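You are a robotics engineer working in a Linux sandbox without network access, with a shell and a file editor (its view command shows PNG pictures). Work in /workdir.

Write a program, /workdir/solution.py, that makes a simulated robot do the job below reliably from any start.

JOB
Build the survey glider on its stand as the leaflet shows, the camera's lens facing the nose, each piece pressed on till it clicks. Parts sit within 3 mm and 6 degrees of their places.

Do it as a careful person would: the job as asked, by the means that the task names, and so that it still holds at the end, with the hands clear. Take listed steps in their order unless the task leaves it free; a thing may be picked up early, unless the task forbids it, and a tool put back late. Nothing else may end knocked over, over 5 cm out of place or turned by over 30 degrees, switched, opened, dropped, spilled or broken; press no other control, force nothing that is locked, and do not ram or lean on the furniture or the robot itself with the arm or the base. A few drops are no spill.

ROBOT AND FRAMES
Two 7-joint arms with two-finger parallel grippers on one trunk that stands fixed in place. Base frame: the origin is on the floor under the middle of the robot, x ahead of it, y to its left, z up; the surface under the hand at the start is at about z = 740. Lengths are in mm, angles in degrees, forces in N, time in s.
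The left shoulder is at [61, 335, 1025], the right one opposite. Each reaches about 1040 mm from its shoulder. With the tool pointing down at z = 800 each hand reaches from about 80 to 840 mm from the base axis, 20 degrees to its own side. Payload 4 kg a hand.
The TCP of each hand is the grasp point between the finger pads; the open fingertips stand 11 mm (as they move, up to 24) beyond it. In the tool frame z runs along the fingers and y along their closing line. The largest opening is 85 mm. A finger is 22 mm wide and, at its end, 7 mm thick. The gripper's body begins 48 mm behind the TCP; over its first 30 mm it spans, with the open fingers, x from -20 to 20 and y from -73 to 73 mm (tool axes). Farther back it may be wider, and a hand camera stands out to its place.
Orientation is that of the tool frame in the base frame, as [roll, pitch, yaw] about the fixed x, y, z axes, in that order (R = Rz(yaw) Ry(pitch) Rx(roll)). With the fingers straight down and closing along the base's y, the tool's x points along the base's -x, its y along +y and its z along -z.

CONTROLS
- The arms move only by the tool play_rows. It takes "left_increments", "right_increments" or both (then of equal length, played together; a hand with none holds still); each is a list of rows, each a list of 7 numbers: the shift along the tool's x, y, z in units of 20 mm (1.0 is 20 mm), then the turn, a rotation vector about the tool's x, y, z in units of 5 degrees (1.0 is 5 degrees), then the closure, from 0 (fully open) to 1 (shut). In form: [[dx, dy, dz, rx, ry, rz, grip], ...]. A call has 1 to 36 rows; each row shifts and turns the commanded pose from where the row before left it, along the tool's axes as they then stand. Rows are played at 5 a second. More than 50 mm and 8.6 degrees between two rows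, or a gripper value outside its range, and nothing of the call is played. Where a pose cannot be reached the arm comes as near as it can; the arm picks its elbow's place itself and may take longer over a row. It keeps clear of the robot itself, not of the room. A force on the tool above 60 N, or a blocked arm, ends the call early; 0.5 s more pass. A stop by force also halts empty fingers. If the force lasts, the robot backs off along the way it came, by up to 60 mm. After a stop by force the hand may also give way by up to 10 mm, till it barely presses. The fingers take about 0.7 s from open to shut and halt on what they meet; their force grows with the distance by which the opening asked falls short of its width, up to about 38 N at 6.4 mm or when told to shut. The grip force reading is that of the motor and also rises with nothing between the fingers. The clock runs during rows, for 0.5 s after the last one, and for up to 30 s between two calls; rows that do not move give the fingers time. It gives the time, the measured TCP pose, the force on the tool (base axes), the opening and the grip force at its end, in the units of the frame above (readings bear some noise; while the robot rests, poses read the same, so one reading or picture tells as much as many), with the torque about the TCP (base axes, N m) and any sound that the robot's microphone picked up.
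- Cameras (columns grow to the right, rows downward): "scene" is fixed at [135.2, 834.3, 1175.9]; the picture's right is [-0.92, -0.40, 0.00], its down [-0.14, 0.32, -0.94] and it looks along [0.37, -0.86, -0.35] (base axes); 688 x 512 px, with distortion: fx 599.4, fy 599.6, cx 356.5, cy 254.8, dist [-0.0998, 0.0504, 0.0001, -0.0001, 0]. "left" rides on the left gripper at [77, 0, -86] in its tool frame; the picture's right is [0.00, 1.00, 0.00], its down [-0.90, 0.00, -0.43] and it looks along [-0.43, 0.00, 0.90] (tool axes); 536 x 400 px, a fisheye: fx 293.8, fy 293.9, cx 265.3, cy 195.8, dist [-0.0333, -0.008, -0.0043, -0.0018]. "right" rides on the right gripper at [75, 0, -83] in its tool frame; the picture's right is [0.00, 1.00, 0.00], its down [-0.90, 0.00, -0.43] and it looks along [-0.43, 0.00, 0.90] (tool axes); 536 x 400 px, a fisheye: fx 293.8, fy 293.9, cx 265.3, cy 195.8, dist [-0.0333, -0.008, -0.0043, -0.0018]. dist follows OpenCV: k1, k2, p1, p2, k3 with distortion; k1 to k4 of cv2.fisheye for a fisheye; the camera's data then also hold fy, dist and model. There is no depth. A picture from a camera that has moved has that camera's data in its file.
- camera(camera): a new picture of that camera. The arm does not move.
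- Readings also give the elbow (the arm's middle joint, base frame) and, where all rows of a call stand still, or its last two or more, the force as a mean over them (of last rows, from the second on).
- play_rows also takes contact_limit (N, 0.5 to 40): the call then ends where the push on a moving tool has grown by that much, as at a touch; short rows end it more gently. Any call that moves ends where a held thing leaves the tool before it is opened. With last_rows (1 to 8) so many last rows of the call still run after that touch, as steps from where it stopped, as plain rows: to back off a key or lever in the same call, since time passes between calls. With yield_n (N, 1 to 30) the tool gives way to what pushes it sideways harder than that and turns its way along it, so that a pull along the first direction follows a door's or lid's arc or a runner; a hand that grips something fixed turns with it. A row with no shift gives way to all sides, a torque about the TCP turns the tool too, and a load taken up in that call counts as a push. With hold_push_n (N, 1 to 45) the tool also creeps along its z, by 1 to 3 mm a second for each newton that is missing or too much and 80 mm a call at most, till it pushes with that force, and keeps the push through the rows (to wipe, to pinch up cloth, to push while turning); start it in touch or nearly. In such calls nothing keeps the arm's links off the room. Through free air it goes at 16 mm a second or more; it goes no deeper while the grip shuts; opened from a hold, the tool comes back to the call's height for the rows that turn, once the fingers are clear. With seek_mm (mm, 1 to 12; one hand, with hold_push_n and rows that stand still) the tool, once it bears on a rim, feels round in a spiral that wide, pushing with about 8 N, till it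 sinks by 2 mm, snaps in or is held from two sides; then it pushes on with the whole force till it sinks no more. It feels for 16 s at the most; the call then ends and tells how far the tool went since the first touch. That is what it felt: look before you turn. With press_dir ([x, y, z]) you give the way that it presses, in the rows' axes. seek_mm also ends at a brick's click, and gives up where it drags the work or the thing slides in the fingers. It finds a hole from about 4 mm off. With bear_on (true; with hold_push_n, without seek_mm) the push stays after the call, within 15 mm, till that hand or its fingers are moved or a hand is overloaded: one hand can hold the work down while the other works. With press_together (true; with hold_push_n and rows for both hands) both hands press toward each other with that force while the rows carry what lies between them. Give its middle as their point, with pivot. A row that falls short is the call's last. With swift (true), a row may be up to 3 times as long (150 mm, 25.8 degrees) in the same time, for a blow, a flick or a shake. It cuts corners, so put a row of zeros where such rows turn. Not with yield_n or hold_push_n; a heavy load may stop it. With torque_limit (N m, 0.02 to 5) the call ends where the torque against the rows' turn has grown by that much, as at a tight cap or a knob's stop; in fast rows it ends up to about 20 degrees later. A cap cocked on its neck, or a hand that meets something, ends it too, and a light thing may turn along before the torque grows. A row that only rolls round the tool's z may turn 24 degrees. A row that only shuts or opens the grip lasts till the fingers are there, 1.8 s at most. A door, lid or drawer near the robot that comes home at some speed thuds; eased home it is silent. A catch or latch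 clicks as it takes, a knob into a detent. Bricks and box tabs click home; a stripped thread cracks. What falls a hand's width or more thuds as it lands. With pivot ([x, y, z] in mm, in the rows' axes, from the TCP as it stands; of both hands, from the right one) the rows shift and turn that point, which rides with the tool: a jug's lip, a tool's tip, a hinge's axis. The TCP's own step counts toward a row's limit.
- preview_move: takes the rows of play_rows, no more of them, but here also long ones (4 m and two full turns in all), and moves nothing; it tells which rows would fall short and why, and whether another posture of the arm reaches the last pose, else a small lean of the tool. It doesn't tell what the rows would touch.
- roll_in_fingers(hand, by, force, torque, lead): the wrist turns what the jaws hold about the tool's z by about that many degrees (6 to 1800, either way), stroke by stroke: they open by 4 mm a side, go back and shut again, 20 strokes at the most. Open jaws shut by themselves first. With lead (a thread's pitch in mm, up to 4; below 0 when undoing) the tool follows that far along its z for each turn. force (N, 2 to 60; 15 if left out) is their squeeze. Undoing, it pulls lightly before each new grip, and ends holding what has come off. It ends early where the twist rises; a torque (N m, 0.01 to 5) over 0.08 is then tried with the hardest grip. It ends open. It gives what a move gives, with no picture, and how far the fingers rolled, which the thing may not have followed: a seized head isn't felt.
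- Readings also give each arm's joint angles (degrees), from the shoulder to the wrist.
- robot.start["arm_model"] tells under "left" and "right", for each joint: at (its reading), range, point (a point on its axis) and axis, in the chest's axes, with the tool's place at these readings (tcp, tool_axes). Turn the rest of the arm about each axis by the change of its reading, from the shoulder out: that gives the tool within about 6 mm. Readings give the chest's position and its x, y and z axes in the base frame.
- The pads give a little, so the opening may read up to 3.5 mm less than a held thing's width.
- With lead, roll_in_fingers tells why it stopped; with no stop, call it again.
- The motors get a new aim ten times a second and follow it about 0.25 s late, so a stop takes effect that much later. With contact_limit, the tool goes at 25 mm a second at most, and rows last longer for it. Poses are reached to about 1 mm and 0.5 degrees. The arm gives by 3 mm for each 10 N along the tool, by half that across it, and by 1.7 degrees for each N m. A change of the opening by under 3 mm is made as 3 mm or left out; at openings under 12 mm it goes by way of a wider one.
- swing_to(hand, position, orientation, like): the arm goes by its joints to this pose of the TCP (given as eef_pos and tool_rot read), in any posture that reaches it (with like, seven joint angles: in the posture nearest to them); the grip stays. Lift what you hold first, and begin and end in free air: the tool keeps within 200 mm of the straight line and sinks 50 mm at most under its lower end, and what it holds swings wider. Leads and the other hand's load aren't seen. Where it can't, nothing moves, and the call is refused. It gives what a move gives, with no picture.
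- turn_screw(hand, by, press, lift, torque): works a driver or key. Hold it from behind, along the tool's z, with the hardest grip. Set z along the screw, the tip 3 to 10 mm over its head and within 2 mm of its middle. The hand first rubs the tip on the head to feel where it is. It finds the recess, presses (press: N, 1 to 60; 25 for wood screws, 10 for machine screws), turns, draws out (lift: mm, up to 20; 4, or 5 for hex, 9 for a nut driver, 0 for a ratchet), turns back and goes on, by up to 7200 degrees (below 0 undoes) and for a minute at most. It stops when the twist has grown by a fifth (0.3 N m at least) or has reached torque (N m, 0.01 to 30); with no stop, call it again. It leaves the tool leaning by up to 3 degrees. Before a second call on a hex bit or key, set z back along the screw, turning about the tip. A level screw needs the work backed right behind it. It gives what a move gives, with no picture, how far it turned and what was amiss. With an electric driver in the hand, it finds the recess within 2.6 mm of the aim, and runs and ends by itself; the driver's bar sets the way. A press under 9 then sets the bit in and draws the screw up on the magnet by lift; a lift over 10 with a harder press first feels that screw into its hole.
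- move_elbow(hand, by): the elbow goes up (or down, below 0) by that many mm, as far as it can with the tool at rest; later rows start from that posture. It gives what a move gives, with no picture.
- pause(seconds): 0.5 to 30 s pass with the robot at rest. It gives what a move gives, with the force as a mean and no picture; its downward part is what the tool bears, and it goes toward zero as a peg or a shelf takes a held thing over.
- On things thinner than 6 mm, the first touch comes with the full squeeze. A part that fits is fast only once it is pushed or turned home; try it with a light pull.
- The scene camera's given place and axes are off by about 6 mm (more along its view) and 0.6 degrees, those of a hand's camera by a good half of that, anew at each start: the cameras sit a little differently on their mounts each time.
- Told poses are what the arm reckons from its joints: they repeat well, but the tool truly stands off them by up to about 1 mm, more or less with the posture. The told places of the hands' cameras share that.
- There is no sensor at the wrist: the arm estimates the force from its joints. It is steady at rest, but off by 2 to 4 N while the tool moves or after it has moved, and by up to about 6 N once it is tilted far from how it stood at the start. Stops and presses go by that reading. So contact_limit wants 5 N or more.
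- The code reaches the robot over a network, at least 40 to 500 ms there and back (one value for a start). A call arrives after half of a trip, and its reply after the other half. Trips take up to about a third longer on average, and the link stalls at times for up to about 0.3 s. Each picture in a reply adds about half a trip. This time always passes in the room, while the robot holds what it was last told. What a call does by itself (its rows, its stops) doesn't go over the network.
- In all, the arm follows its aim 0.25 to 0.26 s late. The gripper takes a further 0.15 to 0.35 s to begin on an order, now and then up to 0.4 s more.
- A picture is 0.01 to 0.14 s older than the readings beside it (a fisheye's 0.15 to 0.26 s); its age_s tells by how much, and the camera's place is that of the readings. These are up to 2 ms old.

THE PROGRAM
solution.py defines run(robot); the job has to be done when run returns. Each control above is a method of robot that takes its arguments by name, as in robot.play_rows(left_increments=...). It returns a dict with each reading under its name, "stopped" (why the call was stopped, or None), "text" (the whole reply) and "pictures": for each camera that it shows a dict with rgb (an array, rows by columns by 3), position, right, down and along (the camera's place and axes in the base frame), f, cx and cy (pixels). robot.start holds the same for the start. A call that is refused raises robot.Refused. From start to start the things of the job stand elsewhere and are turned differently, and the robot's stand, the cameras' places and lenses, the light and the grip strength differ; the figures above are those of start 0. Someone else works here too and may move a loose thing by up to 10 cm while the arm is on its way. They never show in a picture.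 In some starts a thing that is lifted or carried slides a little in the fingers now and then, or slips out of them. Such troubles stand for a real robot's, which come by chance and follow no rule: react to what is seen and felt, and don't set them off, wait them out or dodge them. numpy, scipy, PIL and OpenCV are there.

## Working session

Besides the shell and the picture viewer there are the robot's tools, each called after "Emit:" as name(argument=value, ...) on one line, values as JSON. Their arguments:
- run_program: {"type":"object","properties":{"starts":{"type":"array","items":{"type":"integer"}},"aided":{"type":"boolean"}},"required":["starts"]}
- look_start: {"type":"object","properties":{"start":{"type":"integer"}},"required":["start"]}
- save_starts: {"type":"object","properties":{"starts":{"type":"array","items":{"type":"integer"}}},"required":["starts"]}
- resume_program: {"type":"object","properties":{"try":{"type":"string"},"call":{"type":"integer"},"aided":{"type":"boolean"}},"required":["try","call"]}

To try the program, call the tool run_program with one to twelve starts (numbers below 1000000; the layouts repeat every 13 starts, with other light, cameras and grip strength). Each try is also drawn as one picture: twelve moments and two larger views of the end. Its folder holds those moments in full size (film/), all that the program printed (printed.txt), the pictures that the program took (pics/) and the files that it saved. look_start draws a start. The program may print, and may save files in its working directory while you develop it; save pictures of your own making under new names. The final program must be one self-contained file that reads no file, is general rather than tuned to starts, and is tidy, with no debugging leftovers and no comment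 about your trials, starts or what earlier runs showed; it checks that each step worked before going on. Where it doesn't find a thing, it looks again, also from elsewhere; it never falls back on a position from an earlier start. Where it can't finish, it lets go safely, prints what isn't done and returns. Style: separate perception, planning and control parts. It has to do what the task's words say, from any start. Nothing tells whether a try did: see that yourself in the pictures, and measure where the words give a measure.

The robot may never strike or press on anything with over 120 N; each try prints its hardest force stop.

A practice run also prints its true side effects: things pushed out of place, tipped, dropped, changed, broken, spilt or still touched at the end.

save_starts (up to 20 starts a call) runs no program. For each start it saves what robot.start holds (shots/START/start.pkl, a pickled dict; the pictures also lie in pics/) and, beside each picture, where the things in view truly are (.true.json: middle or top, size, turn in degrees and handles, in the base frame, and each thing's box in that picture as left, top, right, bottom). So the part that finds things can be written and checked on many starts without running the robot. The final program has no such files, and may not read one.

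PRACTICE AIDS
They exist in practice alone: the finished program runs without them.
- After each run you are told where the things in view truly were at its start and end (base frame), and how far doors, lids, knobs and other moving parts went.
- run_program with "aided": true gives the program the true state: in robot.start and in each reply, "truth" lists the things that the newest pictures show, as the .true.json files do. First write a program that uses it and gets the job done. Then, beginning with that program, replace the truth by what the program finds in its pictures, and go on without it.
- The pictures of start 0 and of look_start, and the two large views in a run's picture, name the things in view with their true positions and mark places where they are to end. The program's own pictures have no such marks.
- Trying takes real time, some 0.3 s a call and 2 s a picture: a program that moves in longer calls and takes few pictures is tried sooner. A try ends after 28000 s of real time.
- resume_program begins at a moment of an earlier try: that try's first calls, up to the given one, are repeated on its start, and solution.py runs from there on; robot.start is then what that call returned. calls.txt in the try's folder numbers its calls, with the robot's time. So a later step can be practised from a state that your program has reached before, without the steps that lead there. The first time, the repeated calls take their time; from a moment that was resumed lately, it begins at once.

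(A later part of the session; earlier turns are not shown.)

```bash
cd /workdir && cat src/a_geometry.py src/b_models.py
```

```text
"""Builds the survey glider on its stand.

Every piece is found in the hand cameras by fitting a model of its outline, picked up, passed to the
other hand if it lies on its side, lined up over its seat under both cameras and pressed on till it
clicks. Lengths are in mm, angles in degrees, forces in N; a pose is a 4 x 4 matrix.
"""
import contextlib
import copy
import functools
import heapq
import itertools
import re
from dataclasses import dataclass, field, replace

import cv2
import numpy as np
from scipy.linalg import block_diag
from scipy.spatial import ConvexHull
from scipy.spatial.transform import Rotation

# ======================================================================================================
# Geometry
# ======================================================================================================

X, Y, Z = np.eye(3)


def unit(v):
    v = np.asarray(v, float)
    return v / np.maximum(np.linalg.norm(v, axis=-1, keepdims=True), 1e-12)


def pose(rotation=np.eye(3), at=(0, 0, 0)):
    matrix = np.eye(4)
    matrix[:3, :3], matrix[:3, 3] = rotation, at
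    return matrix


def shift(v):
    return pose(at=v)


def turn(vector, about=(0, 0, 0)):
    """The turn by a rotation vector (degrees) about a point."""
    rotation = Rotation.from_rotvec(np.radians(vector)).as_matrix()
    return pose(rotation, np.asarray(about, float) - rotation @ about)


def turn_between(a, b):
    """The rotation vector (degrees, base axes) that takes the axes of pose a to those of pose b."""
    return np.degrees(Rotation.from_matrix(b[:3, :3] @ a[:3, :3].T).as_rotvec())


def frame(y, z, at=(0, 0, 0)):
    """The pose with this z axis, and with its y axis as near to y as can be."""
    z = unit(z)
    x = unit(np.cross(y, z))
    return pose(np.column_stack([x, np.cross(z, x), z]), at)


def inverse(matrix):
    return pose(matrix[:3, :3].T, -matrix[:3, :3].T @ matrix[:3, 3])


def apply(matrix, points):
    return np.asarray(points, float) @ matrix[:3, :3].T + matrix[:3, 3]


def angle(a, b):
    return float(np.degrees(np.arccos(np.clip(unit(a) @ unit(b), -1, 1))))


def apart(a, b, point=(0, 0, 0)):
    """How far two poses of a thing differ: the distance at one of its points, and the angle."""
    return float(np.linalg.norm(apply(a, point) - apply(b, point))), float(np.linalg.norm(turn_between(a, b)))


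def offset(a, b, point=(0, 0, 0)):
    """The shift of a point and the turn that lead from one pose of a thing to another."""
    return np.r_[apply(b, point) - apply(a, point), turn_between(a, b)]


def ramp(value, low, high):
    return np.clip((value - low) / (high - low), 0, 1)


class Solid:
    """A convex piece of one colour, with its face planes and with points sampled along its edges."""

    def __init__(self, colour, corners, spacing=2.0):
        self.colour, self.corners = colour, np.asarray(corners, float)
        hull = ConvexHull(self.corners)
        self.planes = np.unique(hull.equations.round(6), axis=0)
        self.centre = (self.corners.min(0) + self.corners.max(0)) / 2
        self.radius = np.linalg.norm(self.corners - self.centre, axis=1).max()
        face, slot = np.nonzero(hull.neighbors > np.arange(len(hull.neighbors))[:, None])
        sides = np.stack([hull.equations[face, :3], hull.equations[hull.neighbors[face, slot], :3]], 1)
        ends = np.stack([hull.simplices[face, (slot + 1) % 3], hull.simplices[face, (slot + 2) % 3]], 1)
        bent = (sides[:, 0] * sides[:, 1]).sum(1) < 0.99999
        sides, ends = sides[bent], ends[bent]
        lengths = np.linalg.norm(self.corners[ends[:, 1]] - self.corners[ends[:, 0]], axis=1)
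        counts = np.maximum(1, np.round(lengths / spacing)).astype(int)
        edge = np.repeat(np.arange(len(ends)), counts)
        self.ends, self.sides = ends[edge], sides[edge]
        self.share = np.concatenate([(np.arange(n) + 0.5) / n for n in counts])[:, None]
        span = self.corners[self.ends[:, 1]] - self.corners[self.ends[:, 0]]
        self.points = self.corners[self.ends[:, 0]] + self.share * span
        self.steps = span / counts[edge, None]
        self.skin = np.vstack([self.corners, self.points])

    def distance(self, points):
        """Signed distance of points; too small rather than too large beside an edge."""
        return (points @ self.planes[:, :3].T + self.planes[:, 3]).max(-1)

    def entry(self, eye, rays):
        """How far each unit ray from the eye goes till it enters; infinite where it misses."""
        result = np.full(len(rays), np.inf)
        offset = self.centre - eye
        near = np.nonzero(offset @ offset - (rays @ offset) ** 2 < self.radius ** 2)[0]
        if len(near):
            slope = rays[near] @ self.planes[:, :3].T
            depth = -(self.planes[:, :3] @ eye + self.planes[:, 3]) / np.where(slope == 0, 1e-12, slope)
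            enter = np.where(slope < 0, depth, -np.inf).max(1)
            leave = np.where(slope >= 0, depth, np.inf).min(1)
            result[near] = np.where((enter < leave) & (enter > 0), enter, np.inf)
        return result


class Shape:
    """A rigid thing made of convex solids. The first solid has the thing's main colour."""

    def __init__(self, solids):
        self.solids = solids
        self.corners = np.vstack([solid.corners for solid in solids])
        self.centre = (self.corners.min(0) + self.corners.max(0)) / 2
        self.radius = np.linalg.norm(self.corners - self.centre, axis=1).max()
        self.centres = np.array([solid.centre for solid in solids])
        self.radii = np.array([solid.radius for solid in solids])


def gap(shape, place, others, limit=15.0):
    """The clearance, up to limit, between a placed shape and a list of (shape, pose); below 0 in overlap."""
    best = limit
    for other, other_place in others:
        there = inverse(other_place) @ place
        centres = apply(there, shape.centres)
        loose = np.linalg.norm(centres[:, None] - other.centres, axis=2) - shape.radii[:, None] - other.radii
        back = inverse(there)
        for i, j in zip(*np.nonzero(loose < best)):
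            a, b = shape.solids[i], other.solids[j]
            if b.distance(centres[i]) - a.radius > best or a.distance(apply(back, b.centre)) - b.radius > best:
                continue
            for solid, points in ((b, apply(there, a.skin)), (a, apply(back, b.skin))):
                points = points[((points - solid.centre) ** 2).sum(1) < (solid.radius + max(best, 0)) ** 2]
                if len(points):
                    best = min(best, solid.distance(points).min())
    return float(best)


def circle(radius, centre=(0, 0), sides=24):
    around = np.linspace(0, 2 * np.pi, sides, endpoint=False)
    return np.column_stack([np.cos(around), np.sin(around)]) * radius + centre


def rounded(half_x, half_y, radius, sides=16):
    """The outline of a rectangle with round corners."""
    return np.vstack([circle(radius, (sx * (half_x - radius), sy * (half_y - radius)), sides)
                      for sx in (-1, 1) for sy in (-1, 1)])


def stack(*layers):
    """The corners of (outline, height) layers."""
    return np.vstack([np.column_stack([outline, np.full(len(outline), z)]) for outline, z in layers])


def prism(outline, bottom, top):
    return stack((outline, bottom), (outline, top))


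def box(xs, ys, zs):
    return np.array(list(itertools.product(xs, ys, zs)), float)


def lathe(profile, centre=(0, 0), sides=24):
    """The corners of a round thing with a profile of (radius, height)."""
    return stack(*[(circle(radius, centre, sides), z) for radius, z in profile])


# ======================================================================================================
# Models: the gripper, the workplace and the kit
# ======================================================================================================

TABLE_TOP, BOARD_TOP = 740.0, 748.6
FULL_OPENING = 85.0


def fingertip(opening):
    """How far the fingertips stand beyond the TCP."""
    return np.sqrt(57.49 ** 2 - (opening / 2 - 5.6) ** 2) - 33.2


def plate(outline, half_thickness):
    """The corners of an outline in y and z, given a thickness along x."""
    return prism(np.array(outline, float), -half_thickness, half_thickness)[:, [2, 0, 1]]


def gripper(opening):
    """A hand with its camera and wrist, in the tool frame."""
    return gripper_at(round(min(max(opening, 0), FULL_OPENING)))


@functools.lru_cache(None)
def gripper_at(opening):
    h, tip = opening / 2, fingertip(opening)
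    knee = (55 + 7 * np.sqrt(opening / FULL_OPENING), -70 - 24 * opening / FULL_OPENING)
    finger = [plate([(h, tip), (h + 7, tip), (h + 7, tip - 37.5), (h, tip - 37.5)], 11),
              plate([(h + 7, tip - 2), (h + 10, tip - 3), (h + 15, tip - 37), (h + 7, tip - 37)], 8),
              plate([(h + 1, tip - 38), (h + 16, tip - 37), (h + 30, tip - 52), (h + 1, tip - 52)], 14),
              plate(np.vstack([circle(6.5, (h + 7, tip - 45), 8), circle(7, (13, -84), 8)]), 19.5),
              plate(np.vstack([circle(7, (h + 26, tip - 57), 8), circle(7, knee, 8), [(24, -96)]]), 14)]
    body = [stack((rounded(28, 32, 5, 4), -72), (circle(38, sides=12), -92), (circle(40, sides=12), -140)),
            prism(circle(48, sides=12), -350, -135),
            box((-54, -30), (-22, 22), (-120, -80)),
            box((30, 84), (-47, 47), (-165, -133))]
    camera = [box((30, 68), (-8, 8), (-122, -98)),
              apply(shift((82, 0, -97)) @ turn((0, -25.5, 0)), box((-16, 16), (-16, 16), (-16, 8)))]
    pieces = finger + [corners * [1, -1, 1] for corners in finger] + body + camera
    return Shape([Solid("dark", corners, 3 if i < 10 else 12) for i, corners in enumerate(pieces)])


def fingers(opening):
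    """What a hand's own camera sees of it."""
    return Shape(gripper(opening).solids[:11])


PADS = Shape([Solid("dark", box((-10, 10), (side * 42.5, side * 49.6), (-26.6, 10.9))) for side in (-1, 1)])


def hub(bottom=0.0, top=19.2):
    """A piece with round ends that goes over two pins."""
    return prism(np.vstack([circle(9.3, (10, 0)), circle(9.3, (-10, 0))]), bottom, top)


def aerofoil(y, front, back, top):
    chord = back - front
    return [(front, y, 2.4), (front, y, 0.55 * top + 0.5), (front + 0.15 * chord, y, top), (front + 0.4 * chord, y, top),
            (back, y, 3.4), (back, y, 2.4), (front + 0.35 * chord, y, 0)]


def pin(colour, length):
    shaft = lathe([(5.6, 0.2), (5.9, 0.6), (5.9, length - 0.6), (5.6, length - 0.2)])
    return [Solid(colour, shaft), Solid(colour, lathe([(5.9, 17.4), (7.3, 19), (7.3, 20.6), (5.9, 22.2)]))]


def wing(side, tip_colour, lug):
    tip = [(x, y, z) for y in (186.1, 190.3) for x, z in ((12, 0), (-25.3, 0), (-10.1, 26.6), (-28.3, 26.6))]
    pieces = [("white", aerofoil(25.7, 27, -27.8, 9) + aerofoil(186.1, 12, -25.3, 7.4)),
              ("white", box((-19, 19), (10, 25.7), (0, 19.2))), ("white", hub(*lug)),
              ("white", box((-14, 14), (5, 11), lug)), (tip_colour, tip)]
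    return [Solid(colour, np.multiply(corners, [1, side, 1])) for colour, corners in pieces]


def beam():
    nose = [(x, y * side) for x, y in ((110, 9.3), (120, 6.8), (126, 4.4), (129.6, 0.8)) for side in (-1, 1)]
    rings = [Solid("blue", prism(circle(8.9, (x, 0)), 18, 19.1)) for x in (40, 20, -60, -80)]
    return [Solid("red", prism(np.vstack([circle(9.3, (-100, 0)), nose]), 0, 19)), *rings]


def stand():
    posts = [Solid("grey", prism(circle(8.7, (x, 0)), 9, 49.8)) for x in (-100, 100)]
    pegs = [Solid(None, lathe([(6, 49.8), (6, 66), (4.5, 67.6)], (x, 0))) for x in (-100, 100)]
    return [Solid("grey", prism(rounded(121.6, 37.2, 8.6), 0.4, 9.2), 3), *posts, *pegs]


def tailplane():
    blade = np.array(aerofoil(8, 17.4, -19.1, 7) + aerofoil(72.3, -2, -24.3, 7))
    return [Solid("white", hub()), Solid("white", blade), Solid("white", blade * [1, -1, 1])]


def fin():
    blade = [(x, y, z) for y in (-2.7, 2.7) for x, z in ((18.6, 19.2), (-18.7, 19.2), (-10.2, 69.7), (-29.9, 69.7))]
    return [Solid("red", hub(0, 20)), Solid("red", blade)]


def canopy():
    layers = ((1, 0), (1, 10), (0.97, 17.8), (0.85, 23), (0.62, 26.7), (0.28, 28.7))
    return [Solid("teal", stack(*[(circle(size, sides=32) * [19.6, 11.6], z) for size, z in layers]))]


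def pod():
    body = stack((rounded(14, 12.9, 2), 0.4), (rounded(14, 12.9, 2), 28), (rounded(12.9, 11.8, 2), 29.1))
    return [Solid("yellow", body), Solid("dark", plate(circle(7.6, (0, 18.2)), 3.75) + [17.75, 0, 0]),
            Solid("dark", prism(circle(6.5), 0.35, 1))]


BOARD = Shape([Solid("board", box((-145.3, 145.3), (-385.5, 385.5), (-0.1, 0)), 8)])
GROUND = Shape([Solid(None, box((-150, 150), (-390, 390), (-60, 0)), 10),
                Solid(None, box((-400, 900), (-900, 900), (-60, TABLE_TOP - BOARD_TOP)), 500)])
RACK = Shape([Solid("wood", box((-125.8, -99), (-315.8, -115.2), (0, 12.4)), 3)])
LEAFLET = Shape([Solid("white", [(x, y, z) for y in (-210, 210) for x, z in ((0, 8), (2, 8), (148, 265), (150, 265))], 8),
                 Solid(None, [(x, y, z) for y in (-210, 210) for x, z in ((3, 0), (150, 262), (195, 0))], 40)])


SHIFTING, PASSING, PRESSING = range(3)


@dataclass(eq=False)
class Grip:
    """A way to hold a piece, in the piece's frame: the closing line, the way the fingers point and the spot
    between their tips. use is the most that the grip is good for."""
    use: int
    closing: np.ndarray
    pointing: np.ndarray
    tips: tuple
    width: float
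    cost: float = 0.0


@dataclass(eq=False)
class Grasp:
    """A grip made definite: tool is the TCP's pose in the piece's frame. Twins of one grasp share their family."""
    grip: Grip
    tool: np.ndarray
    cost: float
    family: tuple


@dataclass(eq=False)
class Kind:
    """A kind of piece. Its x axis points to the glider's nose, z up, and the origin is under its hole or holes.

    ups are the ways up it can lie, the usual one first; twins are the turns that leave it the same, and mix_ups
    the rotation vectors that leave it looking nearly so.
    """
    name: str
    shape: Shape
    ups: list
    grips: list
    twins: list = field(default_factory=lambda: [np.eye(4)])
    count: int = 1
    mix_ups: list = ()

    @property
    def colour(self):
        return self.shape.solids[0].colour

    def grasps(self):
        """Each grip on each twin, with the camera on either side, straight and leaning about the closing line."""
        found = {}
        for grip, lean, half, twin in itertools.product(self.grips, (0, 10, -10, 20, -20), (0, 180), self.twins):
            tips = frame(grip.closing, grip.pointing, grip.tips) @ shift(-Z * 11 * abs(np.sin(np.radians(lean))))
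            tool = twin @ tips @ turn(Z * half) @ turn(Y * lean) @ shift(-Z * fingertip(grip.width))
            grasp = Grasp(grip, tool, grip.cost + abs(lean) / 30, (grip, lean, half))
            found.setdefault(tuple(tool.round(2).ravel()), grasp)
        return list(found.values())

    def resting(self, up):
        """The pose that puts the piece this way up on z = 0, with its middle over the origin."""
        up = unit(up)
        place = turn(unit(np.cross(up, Z) + 1e-9 * X) * angle(up, Z))
        middle = apply(place, self.shape.centre)
        return shift((-middle[0], -middle[1], -apply(place, self.shape.corners)[:, 2].min())) @ place


def spins(count, flip_about=None):
    """Equal turns about z; with flip_about, also those after a turn end over end about that height."""
    turns = [turn(Z * 360 * i / count) for i in range(count)]
    return turns if flip_about is None else turns + [t @ turn(Y * 180, Z * flip_about) for t in turns]


def from_sides(use, closing, x, depth, z, width, cost=0.0):
    """The grips from the left and from the right whose tips reach that far beyond the piece's middle plane."""
    return [Grip(use, closing, side * Y, (x, side * depth, z), width, cost) for side in (-1, 1)]


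def beam_grips():
    grips = [Grip(PRESSING, Y, -Z, (x, 0, 4), 18.6, cost) for x, cost in ((5, 0), (-15, 0.3), (25, 0.3))]
    for x in (-45, 60):
        grips += [Grip(PASSING, Y, -Z, (x, 0, 4), 18.6), Grip(PASSING, Y, Z, (x, 0, 15), 18.6),
                  *from_sides(PASSING, Z, x, 5.5, 9.5, 19)]
    return grips


def wing_grips(side, tips):
    return [Grip(PRESSING, X, -Z, (0, side * 5, tips), 38.6), Grip(PRESSING, X, -Z, (0, side * 10, tips), 38.6, 0.4),
            Grip(SHIFTING, X, -Z, (-2.5, side * 75, 0), 50, 2), Grip(PASSING, X, Z, (-2.5, side * 75, 12), 50)]


def pin_grips(length):
    return [Grip(PRESSING, Y, -Z, (0, 0, 24), 11.8), Grip(PRESSING, Y, -Z, (4, 0, 24), 11.8, 0.3),
            Grip(PASSING, X, -Y, (0, -4.5, 5), 11.8), Grip(PASSING, X, -Y, (0, -4.5, 1), 11.8, 0.3),
            Grip(PASSING, Y, Z, (0, 0, 16.5), 11.8),
            *[Grip(SHIFTING, X, -Y, (0, -4.5, z), 11.8) for z in (34, length - 5)],
            *[Grip(SHIFTING, Z, -Y, (x, -4, length / 2), length, 0.3 + abs(x) / 8) for x in (0, 8, -8)]]


STAND = Kind("stand", Shape(stand()), [Z], [], spins(2))
BEAM = Kind("beam", Shape(beam()), [Z, Y, -Y, -Z], beam_grips(), mix_ups=[90 * X, 180 * X, 270 * X])
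GREEN_WING = Kind("green-tipped wing", Shape(wing(-1, "green", (0, 9.8))), [Z, (0, -0.04, -1)], wing_grips(-1, 4))
RED_WING = Kind("red-tipped wing", Shape(wing(1, "red", (9.8, 19.6))), [Z, (0, 0.04, -1)], wing_grips(1, 11.5))
TAILPLANE = Kind("tailplane", Shape(tailplane()), [Z, (0, 0.24, -1), (0, -0.24, -1)],
                 [Grip(PRESSING, Y, -Z, (0, 0, 8.5), 18.6), Grip(PRESSING, X, -Z, (0, 0, 4), 38.6, 1.2),
                  Grip(PASSING, X, Z, (0, 0, 14), 38.6)], mix_ups=[180 * X])
FIN = Kind("fin", Shape(fin()), [(0, 1, -0.125), (0, -1, -0.125), Z],
           [Grip(PRESSING, Y, -Z, (0, 0, 5), 18.6), Grip(PRESSING, Y, -Z, (-3, 0, 21.5), 5.4, 0.3),
            *from_sides(PASSING, X, 0, 6.5, 7, 38.6), *from_sides(SHIFTING, Z, -12, 3, 34.8, 69.7, 0.5)])
CLAMP = Kind("wing clamp", Shape([Solid("orange", hub())]), [Z, Y],
             [Grip(PRESSING, Y, -Z, (0, 0, 4), 18.6), Grip(PRESSING, X, -Z, (0, 0, 4), 38.6, 1.2),
              Grip(PASSING, X, -Y, (0, -6, 6), 38.6), Grip(SHIFTING, Z, -Y, (0, -6, 9.6), 19.2)], spins(2, 9.6))
POD = Kind("camera pod", Shape(pod()), [Z, Y, -Y, X, -Z],
           [Grip(PRESSING, Y, -Z, (0, 0, 5), 25.8), Grip(PRESSING, Y, -Z, (0, 0, 15), 25.8, 0.6),
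            Grip(SHIFTING, X, -Z, (3.75, 0, 8), 35.5), Grip(PASSING, X, Z, (3.75, 0, 24), 35.5),
            Grip(PASSING, Y, Z, (0, 0, 10), 25.8, 0.5), Grip(PASSING, Y, -X, (-9, 0, -1), 25.8),
            Grip(SHIFTING, Z, -X, (-9, 0, 14.7), 28.7), *from_sides(PASSING, X, 3.75, 7, 12, 35.5),
            *from_sides(SHIFTING, Z, 0, 8, 14.7, 28.7)], mix_ups=[90 * X, 180 * X, 270 * X, 90 * Z, 180 * Z, 270 * Z])
CANOPY = Kind("canopy", Shape(canopy()), [(0, 1, -0.05), Z, -Z],
              [Grip(PRESSING, Y, -Z, (0, 0, 3), 23.2), Grip(PRESSING, Y, -Z, (0, 0, 7), 23.2, 0.3),
               Grip(PASSING, X, -Y, (0, -7, 7), 39.2), Grip(SHIFTING, Z, -Y, (0, -7, 14.3), 28.7, 0.5),
               Grip(PASSING, X, Z, (0, 0, 17), 39.2)], spins(2))
LONG_PIN = Kind("long pin", Shape(pin("blue", 59.6)), [(0, 1, -0.038), Z, -Z], pin_grips(59.6), spins(4), 4, [180 * Y])
SHORT_PIN = Kind("short pin", Shape(pin("dark", 39.6)), [Y, Z], pin_grips(39.6), spins(4, 19.8), 2)
KINDS = [STAND, GREEN_WING, RED_WING, TAILPLANE, BEAM, FIN, CLAMP, POD, CANOPY, LONG_PIN, SHORT_PIN]


@dataclass(eq=False)
class Step:
    """A line of the leaflet: a piece, its seat in the beam's frame and how far it slides on to get there.

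    aside is how far to the left it is held on the way, to keep it off the edge of its neighbour.
    """
    name: str
    kind: Kind
    seat: tuple
    stroke: float
    aside: float = 0.0


def hole(number, height=0.0):
    return 100.0 - 20 * number, 0.0, height


POST_HEIGHT = 50.3
STEPS = [Step("beam on the stand", BEAM, hole(5), 17.6),
         *[Step(f"long pin in hole {n}", LONG_PIN, hole(n), 20) for n in (3, 4, 8, 9)],
         *[Step(f"short pin in hole {n}", SHORT_PIN, hole(n), 20) for n in (1, 6)],
         Step("green-tipped wing", GREEN_WING, hole(3.5, 20), 40),
         Step("red-tipped wing", RED_WING, hole(3.5, 20), 30, 0.6),
         Step("wing clamp", CLAMP, hole(3.5, 40), 20),
         Step("tailplane", TAILPLANE, hole(8.5, 20), 40),
         Step("fin", FIN, hole(8.5, 40), 20),
         Step("canopy", CANOPY, hole(1, 20), 20),
         Step("camera pod", POD, hole(6, 20), 20)]
```

```bash
cd /workdir && cat src/d_arms.py src/e_plan.py | head -c 29000
```

```text
# ======================================================================================================
# Planning: reach and paths
# ======================================================================================================

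SIDE = {"left": 1, "right": -1}
SHOULDER = np.array([61.0, 335.0, 1025.0])
UPPER_ARM, FOREARM, WRIST_TO_TCP = 420.8, 314.3, 309.5
SWIVELS = np.array([5.0, 15, 25, 35, 45])
JOINT_AXES = np.array([-Z, Y, Z, Y, Z, Y, Z])
JOINT_LIMITS = np.array([168.0, 120, 168, 143, 168, 115, 170])
SIDEWAYS_ROOM, ELBOW_SAG = 620.0, 40.0


def other(hand):
    return "left" if hand == "right" else "right"


def signed_angles(a, b, axis):
    return np.degrees(np.arctan2((np.cross(a, b) * axis).sum(-1), (a * b).sum(-1)))


@dataclass
class Posture:
    """A way for an arm to hold a pose. The strain is 0 in comfort and over 1 out of reach."""
    joints: np.ndarray
    elbow: np.ndarray
    wrist: np.ndarray
    strain: float


def posture(hand, tool):
    """The easiest posture with the elbow up and a little out. The right arm mirrors the left one."""
    mirror = np.diag([1, SIDE[hand], 1, 1])
    tool = mirror @ tool @ mirror
    wrist = tool[:3, 3] - WRIST_TO_TCP * tool[:3, 2]
    span, line = np.linalg.norm(wrist - SHOULDER), unit(wrist - SHOULDER)
    along = np.clip((UPPER_ARM ** 2 - FOREARM ** 2 + span ** 2) / (2 * span), 0, UPPER_ARM - 0.1)
    up = unit(Z - line * line[2])
    around = np.outer(np.cos(np.radians(SWIVELS)), up) + np.outer(np.sin(np.radians(SWIVELS)), np.cross(up, line))
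    elbows = SHOULDER + along * line + np.sqrt(UPPER_ARM ** 2 - along ** 2) * around
    upper, fore, point = unit(elbows - SHOULDER), unit(wrist - elbows), tool[:3, 2]
    lift, bend, nod = unit(np.cross(Z, upper)), unit(np.cross(upper, fore)), unit(np.cross(fore, point))
    joints = np.column_stack([signed_angles(lift, Y, Z), signed_angles(Z, upper, lift),
                              signed_angles(lift, bend, upper), signed_angles(upper, fore, bend),
                              signed_angles(bend, nod, fore), signed_angles(fore, point, nod),
                              signed_angles(nod, -tool[:3, 1], point)])
    rise = np.degrees(np.arcsin(line[2]) + np.arccos(along / UPPER_ARM))
    strains = [(np.abs(joints[:, 4]) - 70) / 60, (joints[:, 5] - 95) / 18, (np.abs(SWIVELS - 25) - 10) / 40,
               1 + (np.maximum(elbows[:, 1], wrist[1]) - SIDEWAYS_ROOM) / 50]
    usual = joints[len(SWIVELS) // 2]
    common = max(0, (span - 690) / 41, (330 - span) / 65, (rise - 78) / 20, (32 - usual[5]) / 20, (abs(usual[6]) - 115) / 40)
    strains = np.maximum(np.max(strains, 0), common)
    best = np.argmin(strains + np.abs(SWIVELS - 25) / 1000)
    return Posture(joints[best], apply(mirror, elbows[best]), apply(mirror, wrist), float(strains[best]))


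def linkage(joints):
    """The left arm's joint axes, elbow and wrist (with the tool's axes) at some joint angles."""
    rotations = list(itertools.accumulate(Rotation.from_rotvec(JOINT_AXES * np.radians(joints)[:, None]).as_matrix(), np.dot))
    elbow = SHOULDER + UPPER_ARM * rotations[2][:, 2]
    wrist = pose(rotations[6] * [-1, -1, 1], elbow + FOREARM * rotations[4][:, 2])
    return np.einsum("ijk,ik->ij", rotations, JOINT_AXES), elbow, wrist


def follow(hand, joints, poses):
    """The joint angles after an arm has gone through some poses with the least motion, as its controller does.

    None if it comes near a joint's end, a straight wrist or the side of the room, nearer than it already is.
    """
    def margins(joints, elbow):
        return np.r_[JOINT_LIMITS - np.abs(joints), joints[3] - 12, np.abs(joints[[1, 5]]) - 8, (SIDEWAYS_ROOM + 20 - elbow[1]) / 5,
                     (elbow[2] - SHOULDER[2] - 60) / 5]

    mirror = np.diag([1, SIDE[hand], 1, 1])
    axes, elbow, wrist = linkage(joints)
    least = np.minimum(margins(joints, elbow) - 4, 0)
    for tool in poses:
        levers = wrist[:3, 3] - np.array([SHOULDER] * 3 + [elbow] + [wrist[:3, 3]] * 3)
        slopes = np.vstack([np.radians(np.cross(axes, levers)).T, axes.T])
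        joints = joints + np.linalg.pinv(slopes) @ offset(wrist, mirror @ tool @ mirror @ shift(-Z * WRIST_TO_TCP))
        axes, elbow, wrist = linkage(joints)
        if (margins(joints, elbow) < least).any():
            return None
    return joints


def settled(hand, joints, tool):
    """The joint angles at a pose once a sagging elbow has been lifted; None if the wrist is flipped or wound up."""
    easiest = posture(hand, tool)
    if joints is None or joints[5] < 0 or np.abs(joints - easiest.joints)[[4, 6]].max() > 100:
        return None
    return easiest.joints if easiest.elbow[2] - linkage(joints)[1][2] > ELBOW_SAG else joints


def home(hand):
    """Where a hand waits, high up on its own side."""
    return frame(SIDE[hand] * X * -1, -Z, (480, 370 * SIDE[hand], 1060))


def between(start, goal, step, step_angle, long_way=False):
    """Poses from start to goal: the fingers swing the short way, and the hand rolls about them either way."""
    axis = np.cross(start[:3, 2], goal[:3, 2])
    swing = unit(axis) * angle(start[:3, 2], goal[:3, 2])
    roll = signed_angles((turn(swing) @ start)[:3, 0], goal[:3, 0], goal[:3, 2])
    roll -= 360 * np.sign(roll) * long_way
    way = goal[:3, 3] - start[:3, 3]
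    count = int(np.ceil(max(np.linalg.norm(way) / step, np.hypot(roll, np.linalg.norm(swing)) / step_angle, 1)))
    return [pose((turn(swing * s) @ start @ turn(Z * roll * s))[:3, :3], start[:3, 3] + way * s)
            for s in np.arange(count + 1) / count]

# ======================================================================================================
# Planning: the scene, and ways through it
# ======================================================================================================

@dataclass(eq=False)
class Piece:
    """A loose piece. It has no place while it is missing or in a hand."""
    kind: Kind
    place: np.ndarray = None


@dataclass
class Hold:
    """A piece in a hand; inside is its pose in the tool frame."""
    hand: str
    piece: Piece
    inside: np.ndarray
    grip: Grip
    passed: bool = False


class Scene:
    """What is known of the workplace. base is the beam's frame on the stand; built lists (kind, seat) in that frame."""

    def __init__(self, arms):
        self.arms = arms
        self.board = self.leaflet = self.base = self.hold = None
        self.built, self.to_do = [(STAND, (0, 0, -POST_HEIGHT))], list(STEPS)
        self.loose = [Piece(kind) for kind in KINDS if kind is not STAND for _ in range(kind.count)]

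    def missing(self):
        return [piece for piece in self.loose if piece.place is None and not (self.hold and self.hold.piece is piece)]

    def mark_done(self, step, piece, seat):
        self.to_do.remove(step)
        self.loose.remove(piece)
        self.built.append((step.kind, step.seat))
        if step.kind is BEAM:
            self.base = self.base @ seat

    def after(self, steps):
        """The scene with the pieces of these steps on the glider."""
        later = copy.copy(self)
        later.built = self.built + [(step.kind, step.seat) for step in steps]
        return later

    def surroundings(self, but=()):
        """The (shape, pose) of all that stands on the table, apart from the glider."""
        return [(RACK, self.board), (LEAFLET, self.leaflet),
                *[(piece.kind.shape, piece.place) for piece in self.loose if piece.place is not None and piece not in but]]

    def glider(self):
        return [] if self.base is None else [(kind.shape, self.base @ shift(seat)) for kind, seat in self.built]

    def things(self, but=()):
        return self.surroundings(but) + self.glider()

    def obstacles(self, but=()):
        return [(GROUND, self.board), *self.things(but)]

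    def hand(self, hand, tool=None, opening=None):
        """The (shape, pose) of a hand and of what it holds; as it stands now, unless told otherwise."""
        tool = self.arms.tool(hand) if tool is None else tool
        parts = [(gripper(self.arms.opening(hand) if opening is None else opening), tool)]
        if self.hold and self.hold.hand == hand:
            parts.append((self.hold.piece.kind.shape, tool @ self.hold.inside))
        return parts


def arms_touch(tools):
    """Whether the forearms and wrists come too near each other with the hands at these poses."""
    lines = []
    for hand, tool in tools.items():
        arm = posture(hand, tool)
        lines.append(np.vstack([np.linspace(arm.elbow, arm.wrist, 7), np.linspace(arm.wrist, apply(tool, -190 * Z), 3)]))
    return np.linalg.norm(lines[0][:, None] - lines[1], axis=2).min() < 140


def plan_route(scene, hand, goal, opening):
    """The legs (pose, long way round) of a short and clear way to a pose, or None. A held piece is carried low."""
    start, idle = scene.arms.tool(hand), scene.arms.tool(other(hand))
    obstacles = scene.obstacles() + scene.hand(other(hand))
    carrying = bool(scene.hold) and scene.hold.hand == hand

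    def room(tool):
        return min(gap(shape, place, obstacles) for shape, place in scene.hand(hand, tool, opening))

    ends = [(tool, min(room(tool), 12) - 1) for tool in (start, goal)]
    crowded = arms_touch({hand: start, other(hand): idle})

    def passable(tool):
        margin = min(12, *[least + 0.12 * np.linalg.norm(tool[:3, 3] - end[:3, 3]) for end, least in ends])
        near_start = np.linalg.norm(tool[:3, 3] - start[:3, 3]) < 120
        return room(tool) > margin and (crowded and near_start or not arms_touch({hand: tool, other(hand): idle}))

    def length(a, b, long_way=False):
        distance, twist = apart(a, b)
        height = max(0, (a[2, 3] + b[2, 3]) / 2 - 880) * carrying
        return max(distance, 3 * (360 - twist if long_way else twist)) + 2 * height + 80

    stops = [goal, start, home(hand)]
    for end in (start, goal):
        inward = unit((SHOULDER * [1, SIDE[hand], 0] - end[:3, 3]) * [1, 1, 0])
        stops += [shift(Z * 45) @ end, shift(Z * 100) @ end, end @ shift(-Z * 80), shift(170 * Z + 110 * inward) @ end,
                  *[shift(70 * aside) @ end for aside in (X, -X, Y, -Y)], frame(end[:3, 1], -Z, end[:3, 3] + 50 * Z)]
    queue, reached, order = [(0.0, 0, 0.0, 1, 1, scene.arms.joints(hand), [])], set(), itertools.count(1)
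    while queue:
        _, _, cost, last, here, joints, legs = heapq.heappop(queue)
        if legs and here not in reached:
            poses = between(stops[last], stops[here], 20, 6, legs[-1][1])[1:]
            joints = settled(hand, follow(hand, joints, poses), stops[here])
            if joints is None or not all(map(passable, poses[::-1])):
                continue
        if here == 0:
            return legs
        for there, long_way in itertools.product(set(range(len(stops))) - reached - {here}, (False, True)):
            if here not in reached and (not long_way or apart(stops[here], stops[there])[1] > 50):
                total = cost + length(stops[here], stops[there], long_way)
                ahead = length(stops[there], goal) if there else 0
                heapq.heappush(queue, (total + ahead, next(order), total, here, there, joints, legs + [(stops[there], long_way)]))
        reached.add(here)
    return None


def viewpoints(scene, hand, mount, target, other_eye):
    """Poses from which a hand's camera sees a point from the side, across the other camera's sight; best first."""
    obstacles, busy = scene.obstacles() + scene.hand(other(hand)), scene.arms.tool(other(hand))
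    level, queue = np.array([1.0, 1, 0]), []
    for bearing, slope, distance in itertools.product(range(0, 360, 30), (22, 38), (180, 250)):
        sight = turn(Z * bearing) @ turn(Y * (90 + slope))
        eye = target - distance * sight[:3, 2]
        cost = 0.8 * abs(unit(sight[:3, 2] * level) @ unit((target - other_eye) * level)) + distance / 250 + slope / 80
        for roll, nod in itertools.product((0, 180, 70, -70, 125, -125), (8, 22, 36)):
            rotation = (sight @ turn(Z * roll) @ turn(Y * nod))[:3, :3]
            tool = pose(rotation, eye - rotation @ mount[:3, 3])
            arm = posture(hand, tool)
            if arm.strain < 0.8 and abs(arm.wrist[1]) < 560 and arm.wrist[2] > 960:
                queue.append((cost + 1.5 * arm.strain + abs(nod - 15) / 100 + apart(tool, scene.arms.tool(hand))[1] / 400, tool))
    marks = target + np.array(list(itertools.product((-8, 8), (-8, 8), (-12, 10))))
    for _, tool in sorted(queue, key=lambda entry: entry[0]):
        shape = gripper(FULL_OPENING)
        if (apply(tool, shape.corners)[:, 2].min() > BOARD_TOP + 70 and gap(shape, tool, obstacles, 25) > 20
                and not arms_touch({hand: tool, other(hand): busy})
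                and hidden(apply(tool, mount[:3, 3]), marks, [(fingers(FULL_OPENING), tool), *obstacles]).mean() < 0.3):
            yield tool


def hidden(eye, points, things):
    """Which points something hides from the eye, not counting what lies just around them."""
    rays, depth = unit(points - eye), np.linalg.norm(points - eye, axis=1)
    entries = [solid.entry(apply(inverse(place), eye), rays @ place[:3, :3]) for shape, place in things for solid in shape.solids]
    return np.min(entries, 0) < depth - 28


# ======================================================================================================
# Planning: picking, passing, seating and putting down
# ======================================================================================================

PASSING_COST, PUTTING_DOWN_COST, NUDGING_COST = 2.0, 8.0, 14.0
OVERHANGING = (GREEN_WING, RED_WING, TAILPLANE)


@dataclass
class Seating:
    """seat is the piece's pose in the beam's frame."""
    cost: float
    seat: np.ndarray


@dataclass
class Meeting:
    """place is where the piece is held out; grasp is how the other hand takes it."""
    cost: float
    place: np.ndarray
    grasp: Grasp


@dataclass
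class Pick:
    """The hand goes to the tool pose along its fingers, with these at this opening."""
    cost: float
    hand: str
    piece: Piece
    grasp: Grasp
    tool: np.ndarray
    opening: float


def backed_off(tool, opening, things):
    """The nearest pose back along the fingers at which they are clear of all things, as if they were shut too."""
    poses = [tool @ shift(-Z * back) for back in range(30, 101, 10)]
    return next((at for at in poses if all(gap(gripper(o), at, things) > 11 for o in (0, opening))), poses[-1])


def lookout(scene, hand, pick):
    """A pose above a grasp and a little aside, for a first close look."""
    poses = [shift(Z * height) @ pick.tool @ shift(Y * aside) for height in (80, 115, 55) for aside in (35, -35, 0)]
    return next((at for at in poses if posture(hand, at).strain < 0.85 and gap(gripper(FULL_OPENING), at, scene.obstacles()) > 12),
                backed_off(pick.tool, FULL_OPENING, scene.things()))


def on_line(tool, goal):
    """Whether a hand has only to go along its fingers to get to a pose."""
    return np.linalg.norm(apply(inverse(goal), tool[:3, 3])[:2]) < 3 and apart(tool, goal)[1] < 4


def gripped(grasp, before):
    """A piece's pose in the tool frame once the pads have squared and centred it, from the pose before."""
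    planned = inverse(grasp.tool)
    tips = apply(grasp.tool, Z * fingertip(grasp.grip.width))
    return shift((apply(before, tips) - apply(planned, tips)) * [1, 0, 1]) @ planned


def nearest_grasp(hold):
    """The grasp that a hold was meant to be."""
    return min((grasp for grasp in hold.piece.kind.grasps if grasp.grip is hold.grip),
               key=lambda grasp: sum(apart(grasp.tool, inverse(hold.inside))))


def cheapest(options):
    return min((option for option in options if option), key=lambda option: option.cost, default=None)


class StepPlanner:
    """Plans for one line of the leaflet, in the scene as it is known now."""

    def __init__(self, scene, step):
        self.scene, self.step, self.kind = scene, step, step.kind
        self.seatings, self.sequels = {}, {}

    def seating(self, hand, inside, width):
        """How a hand that holds the piece like this can press it on, or None."""
        obstacles, found = self.scene.obstacles(), []
        for twin in STAND.twins if self.kind is BEAM else self.kind.twins:
            seat = shift(self.step.seat) @ twin
            tool = self.scene.base @ seat @ inverse(inside)
            lean = angle(tool[:3, 2], -Z)
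            strain = max(posture(hand, shift(Z * height) @ tool).strain for height in (0, self.step.stroke + 25))
            if lean < 35 and strain < 0.92:
                rooms = [min(gap(gripper(opening), shift(Z * height) @ tool, obstacles, 4) for opening in (width, width + 10))
                         for height in (0, 7)]
                if rooms[1] > 0.5:
                    cost = 2 * strain ** 2 + lean / 60 + 1.5 * ramp(rooms[0], 2, -1)
                    found.append(Seating(cost + 0.6 * crowding(self.scene, self.scene.base @ seat) if self.kind is BEAM else cost, seat))
        return cheapest(found)

    def seating_with(self, hand, grasp):
        if (hand, grasp.family) not in self.seatings:
            self.seatings[hand, grasp.family] = self.seating(hand, inverse(grasp.tool), grasp.grip.width)
        return self.seatings[hand, grasp.family]

    def meeting(self, giver, inside, width, near):
        """How a hand that holds the piece like this can pass it to the other one for seating, or None."""
        giving, best = inverse(inside), None
        grips = [(gripper(width), giving), (gripper(width + 12), giving)]
        options = [(grasp.cost + seating.cost, grasp) for grasp in self.kind.grasps
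                   if grasp.grip.use == PRESSING and angle(grasp.tool[:3, 2], giving[:3, 2]) > 65
                   and (seating := self.seating_with(other(giver), grasp))]
        for cost, grasp in sorted(options, key=lambda option: option[0]):
            if best and cost > best.cost - 0.8:
                break
            room = gap(gripper(grasp.grip.width), grasp.tool, grips, 6)
            if room > 2 and (room := gap(gripper(grasp.grip.width + 14), grasp.tool, grips, room)) > 2:
                spot = self.meeting_place({giver: giving, other(giver): grasp.tool}, near)
                best = cheapest([best, spot and Meeting(cost + (6 - room) / 4 + spot[0], spot[1], grasp)])
        return best

    def meeting_place(self, tools, near):
        """The (cost, pose) of the piece, low over the board, at which both hands can hold it like this, or None."""
        left, right = tools["left"][:3, 2], tools["right"][:3, 2]
        vee = inverse(frame(right - left, 0.01 * tools["left"][:3, 0] - left - right, self.kind.shape.centre))
        points = [apply(self.scene.board, (x, y, z)) for x in (-50, 20) for y in (-240, -170, 170, 240) for z in (100, 150, 210)]
        options = [(np.linalg.norm((point - near)[:2]) / 600 + (point[2] - BOARD_TOP - 100) / 100
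                    + (abs(swing) + abs(pitch) + abs(roll)) / 200, point, swing, pitch, roll)
                   for point in points for swing in (0, 25, -25, 50, -50) for pitch in (0, 20, 45) for roll in (0, 15, -15)]
        obstacles, best = self.scene.obstacles(), None
        for cost, point, swing, pitch, roll in sorted(options, key=lambda option: option[0]):
            if best and cost > best[0] - 0.15:
                break
            place = shift(point) @ turn(Z * swing) @ turn(-Y * pitch) @ turn(X * roll) @ vee
            held, strain = {hand: place @ tool for hand, tool in tools.items()}, 0.0
            for hand, back in itertools.product(SIDE, (0, 70)):
                strain = strain if strain > 0.8 else max(strain, posture(hand, held[hand] @ shift(-Z * back)).strain)
            if strain > 0.8 or best and cost + 2 * strain ** 2 > best[0] or arms_touch(held):
                continue
            shapes = [(self.kind.shape, place), *[(gripper(50), tool) for tool in held.values()]]
            if all(gap(shape, at, obstacles, 25) > 20 and apply(at, shape.corners)[:, 2].min() > BOARD_TOP + 45
                   for shape, at in shapes):
                best = cost + 2 * strain ** 2, place
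        return best

    def sequel(self, hand, grasp, near):
        """What it costs to get the piece seated once this hand holds it like this."""
        if (hand, grasp.family) not in self.sequels:
            seating = grasp.grip.use == PRESSING and self.seating_with(hand, grasp)
            meeting = not seating and grasp.grip.use != SHIFTING and self.meeting(hand, inverse(grasp.tool), grasp.grip.width, near)
            self.sequels[hand, grasp.family] = (seating.cost if seating else PASSING_COST + meeting.cost if meeting
                                                else PUTTING_DOWN_COST)
        return self.sequels[hand, grasp.family]

    def pick(self, pieces, hands=tuple(SIDE), limit=np.inf):
        return plan_pick(self.scene, pieces, hands, limit, self.sequel)


def approach(scene, hand, piece, grasp):
    """How a hand can take a lying piece with this grasp, or None. At a cost, it may nudge other loose pieces."""
    width, tool = grasp.grip.width, piece.place @ grasp.tool
    rise = max(0.0, -gap(gripper(width), tool, [(GROUND, scene.board)]))
    tool = shift(Z * rise) @ tool
    strain = max(posture(hand, tool @ shift(-Z * back)).strain for back in (0, 60))
    if rise > 4 or strain > 0.92:
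        return None
    itself, fixed, found = [(piece.kind.shape, piece.place)], scene.things(but=scene.loose), []
    for spare in (16, 9):
        opening = min(width + spare, FULL_OPENING)
        way = [(gripper(opening), tool @ shift(-Z * back)) for back in (0, 20, 45)] + [(gripper(width), tool)]
        if min(gap(shape, at, fixed, 2) for shape, at in way) > 1 and gap(*way[0], itself, 2) > 1:
            room = min(gap(shape, at, scene.things(but=[piece]), 7) for shape, at in way)
            cost = grasp.cost + 2 * strain ** 2 + rise / 4 + (spare < 16) / 2 + (7 - room) / 4 + NUDGING_COST * (room < 1.5)
            found += [Pick(cost, hand, piece, grasp, tool, opening)] * (room > -6)
    return cheapest(found)


def plan_pick(scene, pieces, hands=tuple(SIDE), limit=np.inf, sequel=None):
    """The best way to take one of these pieces, or None; sequel gives the cost of what has to follow a grasp."""
    options, best = [], None
    for piece, grasp in [(piece, grasp) for piece in pieces for grasp in piece.kind.grasps]:
        tool = piece.place @ grasp.tool
        lean = angle(tool[:3, 2], -Z)
        for hand in hands if lean < 36 else ():
            effort = lean / 40 + max(0, -SIDE[hand] * tool[1, 3]) / 300 + apart(tool, scene.arms.tool(hand))[1] / 400
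            least = effort + grasp.cost + 2 * posture(hand, tool).strain ** 2
            least += (PUTTING_DOWN_COST, PASSING_COST, 0)[grasp.grip.use] if sequel else 0
            options.append((least, effort, hand, piece, grasp))
    for least, effort, hand, piece, grasp in sorted(options, key=lambda option: option[0]):
        if least > (best.cost - 0.3 if best else limit):
            break
        if (pick := approach(scene, hand, piece, grasp)) and not (best and pick.cost + effort > best.cost):
            pick.cost += effort + (sequel(hand, grasp, piece.place[:3, 3]) if sequel else 0)
            best = cheapest([best, pick])
    return best if best and best.cost < limit else None


def planner_for(scene, kind):
    return StepPlanner(scene, next(step for step in scene.to_do if step.kind is kind))


@functools.lru_cache(None)
def shadow(step):
    """The room from a seated piece down to the board, in the beam's frame."""
    corners = step.kind.shape.corners + step.seat
    low, high = corners.min(0), corners.max(0)
    return Shape([Solid(None, box((low[0], high[0]), (low[1], high[1]), (-POST_HEIGHT, high[2])), 6)])


def crowding(scene, base):
    """How much the pieces that are needed after the wings would lie in their shadow, with the beam at this pose."""
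    shadows = [(shadow(step), base) for step in STEPS if step.kind in (GREEN_WING, RED_WING)]
    return sum(ramp(gap(piece.kind.shape, piece.place, shadows, 60), 60, 10) for piece in scene.loose
               if piece.place is not None and piece.kind not in (BEAM, LONG_PIN, SHORT_PIN, GREEN_WING))


def overshadowed(scene, step, pieces):
    """One of these pieces that would be hard to take once this step is done, or None."""
    later = scene.after([step])
    for piece in pieces if step.kind in OVERHANGING else ():
        room = gap(piece.kind.shape, piece.place, [(shadow(step), scene.base)], 80)
        if room < 80 and (now := planner_for(scene, piece.kind).pick([piece])):
            if room < 15 or not planner_for(later, piece.kind).pick([piece], limit=now.cost + 1.0):
                return piece
    return None


def blocking(scene, wanted, pieces):
    """One of these pieces that can be taken, and that keeps the fingers from one of the wanted ones, or None."""
    for target, piece in itertools.product(wanted, pieces):
        if piece is not target and gap(piece.kind.shape, piece.place, [(target.kind.shape, target.place)], 60) < 60:
            without = copy.copy(scene)
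            without.loose = [other_piece for other_piece in scene.loose if other_piece is not piece]
            if plan_pick(without, [target], limit=NUDGING_COST) and plan_pick(scene, [piece], limit=NUDGING_COST):
                return piece
    return None


def plan_put_down(scene):
    """A free place on the board for the held piece, if possible one from which it can be used in its turn; or None."""
    hold, kind, here = scene.hold, scene.hold.piece.kind, scene.arms.tool(scene.hold.hand)
    step = planner_for(scene, kind).step
    planner = StepPlanner(scene.after(scene.to_do[:scene.to_do.index(step)]), step)
    shadows = [(shadow(earlier), scene.base) for earlier in STEPS[:STEPS.index(step)] if earlier.kind in OVERHANGING]
    ups = [twin[:3, :3] @ unit(up) for up in kind.ups for twin in kind.twins]
    rest = kind.resting(min(ups, key=lambda up: angle(up, -inverse(hold.inside)[:3, 2])))
    places = [scene.board @ shift((x, y, 0)) @ turn(Z * yaw) @ rest
              for x in range(-120, 121, 30) for y in range(-345, 346, 30) for yaw in range(0, 360, 30)]
    things, found = scene.things(), []
    for place in sorted(places, key=lambda place: np.dot(apart(place @ inverse(hold.inside), here), (1, 0.5))):
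        tool = place @ inverse(hold.inside)
        if (over_board(apply(place, kind.shape.corners), scene.board, -12).all()
                and (room := gap(kind.shape, place, things, 22)) > 12 and posture(hold.hand, tool).strain < 0.7
                and gap(gripper(hold.grip.width + 16), tool, things) > 8):
            shade = 20 - gap(kind.shape, place, shadows, 20)
            pick = shade < 15 and planner.pick([Piece(kind, place)])
            found.append(((pick.cost if pick else 2 * NUDGING_COST) + (22 - room + shade) / 5, place))
            if found[-1][0] < PASSING_COST + 2.5 or len(found) > 150:
                break
    return min(found, key=lambda entry: entry[0])[1] if found else None
```

```bash
cd /workdir && cat src/f_control.py
```

```text
# ======================================================================================================
# Control: the arms and the cameras
# ======================================================================================================

PRESS_FORCE = 35.0


class Mishap(Exception):
    """Something did not go as planned; the step can be tried again."""


class Slip(Mishap):
    """The held piece has left the fingers."""


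class Rig:
    """Moves the two arms and keeps their latest readings."""

    def __init__(self, robot):
        self.robot, self.reading = robot, robot.start
        self.aim = {hand: self.tool(hand) for hand in SIDE}
        self.closure = dict.fromkeys(SIDE, 0.0)

    def tool(self, hand):
        rotation = Rotation.from_euler("xyz", self.reading[f"{hand}_tool_rot"], degrees=True)
        return pose(rotation.as_matrix(), self.reading[f"{hand}_eef_pos"])

    def opening(self, hand):
        return float(self.reading[f"{hand}_grip_width"])

    def joints(self, hand):
        return np.array(self.reading[f"{hand}_joint angles"])

    def rows(self, hand, poses):
        steps = [inverse(a) @ b for a, b in zip(poses, poses[1:])]
        return [[*map(float, step[:3, 3] / 20), *map(float, turn_between(np.eye(4), step) / 5), self.closure[hand]]
                for step in steps]

    def still(self, hand, count):
        return [[0.0] * 6 + [self.closure[hand]] for _ in range(count)]

    def play(self, hand, rows, **options):
        """Plays rows, and tells whether all of them ran."""
        for first in range(0, len(rows), 36):
            self.reading = self.robot.play_rows(**{f"{hand}_increments": rows[first:first + 36]}, **options)
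            if self.reading["stopped"] or "out of reach" in self.reading["text"]:
                self.aim[hand] = self.tool(hand)
                if "left the tool" in (self.reading["stopped"] or ""):
                    raise Slip("the piece has slipped out of the fingers")
                return False
        return True

    def move(self, hand, goal, step=40.0, long_way=False, **options):
        """Goes straight to a pose, and tells whether it got there."""
        for long_way in (long_way, False):
            poses = between(self.aim[hand], goal, step, min(8.0, step / 3), long_way)
            ran = self.play(hand, self.rows(hand, poses) + self.still(hand, 2), **options)
            tool = self.tool(hand)
            distance, twist = apart(tool, goal)
            arrived = distance < 4 and twist < 3
            self.aim[hand] = between(goal, tool, distance / 1.9 + 1e-6, 90)[1] if ran and arrived else tool
            if arrived or not ran or distance > 15:
                break
        return arrived

    def swing(self, hand, goal):
        """Goes by the joints to a pose in free air, in the easiest posture, and tells whether it got there."""
        orientation = Rotation.from_matrix(goal[:3, :3]).as_euler("xyz", degrees=True)
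        try:
            self.reading = self.robot.swing_to(hand=hand, position=goal[:3, 3].tolist(), orientation=orientation.tolist(),
                                               like=posture(hand, goal).joints.tolist())
        except self.robot.Refused:
            return False
        self.aim[hand] = self.tool(hand)
        return apart(self.tool(hand), goal)[0] < 10

    def lift_elbow(self, hand):
        """Brings an elbow that has sagged to the side back up, away from the room."""
        sag = posture(hand, self.tool(hand)).elbow[2] - self.reading[f"{hand}_elbow"][2]
        if sag > ELBOW_SAG:
            with contextlib.suppress(self.robot.Refused):
                self.reading = self.robot.move_elbow(hand=hand, by=float(sag))

    def order_opening(self, hand, opening):
        """Has the fingers go to an opening during the next rows; 0 grips with the whole force."""
        self.closure[hand] = float(np.clip(1 - opening / FULL_OPENING, 0, 1))

    def set_opening(self, hand, opening):
        self.order_opening(hand, opening)
        self.play(hand, self.still(hand, 3))

    def clicked(self):
        return bool(re.search("heard:.*(snap|click)", self.reading["text"]))

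    def feel_in(self, hand, seek):
        """Goes down, feels round that far for the hole and presses. Tells whether it clicked."""
        down = (-Z @ self.tool(hand)[:3, :3]).tolist()
        self.play(hand, self.still(hand, 5), hold_push_n=PRESS_FORCE, seek_mm=seek, press_dir=down)
        clicked = self.clicked()
        self.play(hand, self.still(hand, 1))
        self.aim[hand] = self.tool(hand)
        return clicked or self.clicked()

    def push_down(self, hand, depth):
        """Goes down by about that much, till the push is firm. Tells whether it clicked."""
        way = between(self.aim[hand], shift(-Z * (depth + 32)) @ self.aim[hand], max(2, (depth + 32) / 35), 5)
        unopposed = self.play(hand, self.rows(hand, way), contact_limit=40)
        clicked = self.clicked()
        if unopposed:
            self.aim[hand] = way[-1]
            self.move(hand, self.tool(hand), 10)
        return clicked


class Eyes:
    """Takes views with the hand cameras, and keeps what is known of these."""

    def __init__(self, rig):
        self.rig = rig
        self.told = {hand: inverse(rig.tool(hand)) @ self.camera(rig.reading["pictures"][hand]) for hand in SIDE}
        self.mount, self.green = dict(self.told), dict.fromkeys(SIDE, BOARD_GREEN)

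    @staticmethod
    def camera(picture):
        return frame(picture["down"], picture["along"], picture["position"])

    def view(self, hand, picture=None):
        rig = self.rig
        picture = picture or rig.robot.camera(camera=hand)["pictures"][hand]
        green = board_colour(picture["rgb"])
        self.green[hand] = self.green[hand] if green is None else green
        hands = [(fingers(rig.opening(hand)), rig.tool(hand)), (gripper(rig.opening(other(hand))), rig.tool(other(hand)))]
        return View(picture, self.camera(picture) @ inverse(self.told[hand]), self.mount[hand], self.green[hand], hands)

    def calibrate(self, views):
        """Finds the true mounts from each hand's views, taken with open fingers. Gives the board's pose, or None."""
        for hand in SIDE:
            calibrate_on_pads(views[hand])
        board = find_board(views["left"] + views["right"])
        if board is not None:
            board = calibrate_on_board(board, list(views.values()))
            self.mount = {hand: views[hand][0].mount for hand in SIDE}
        return board
```

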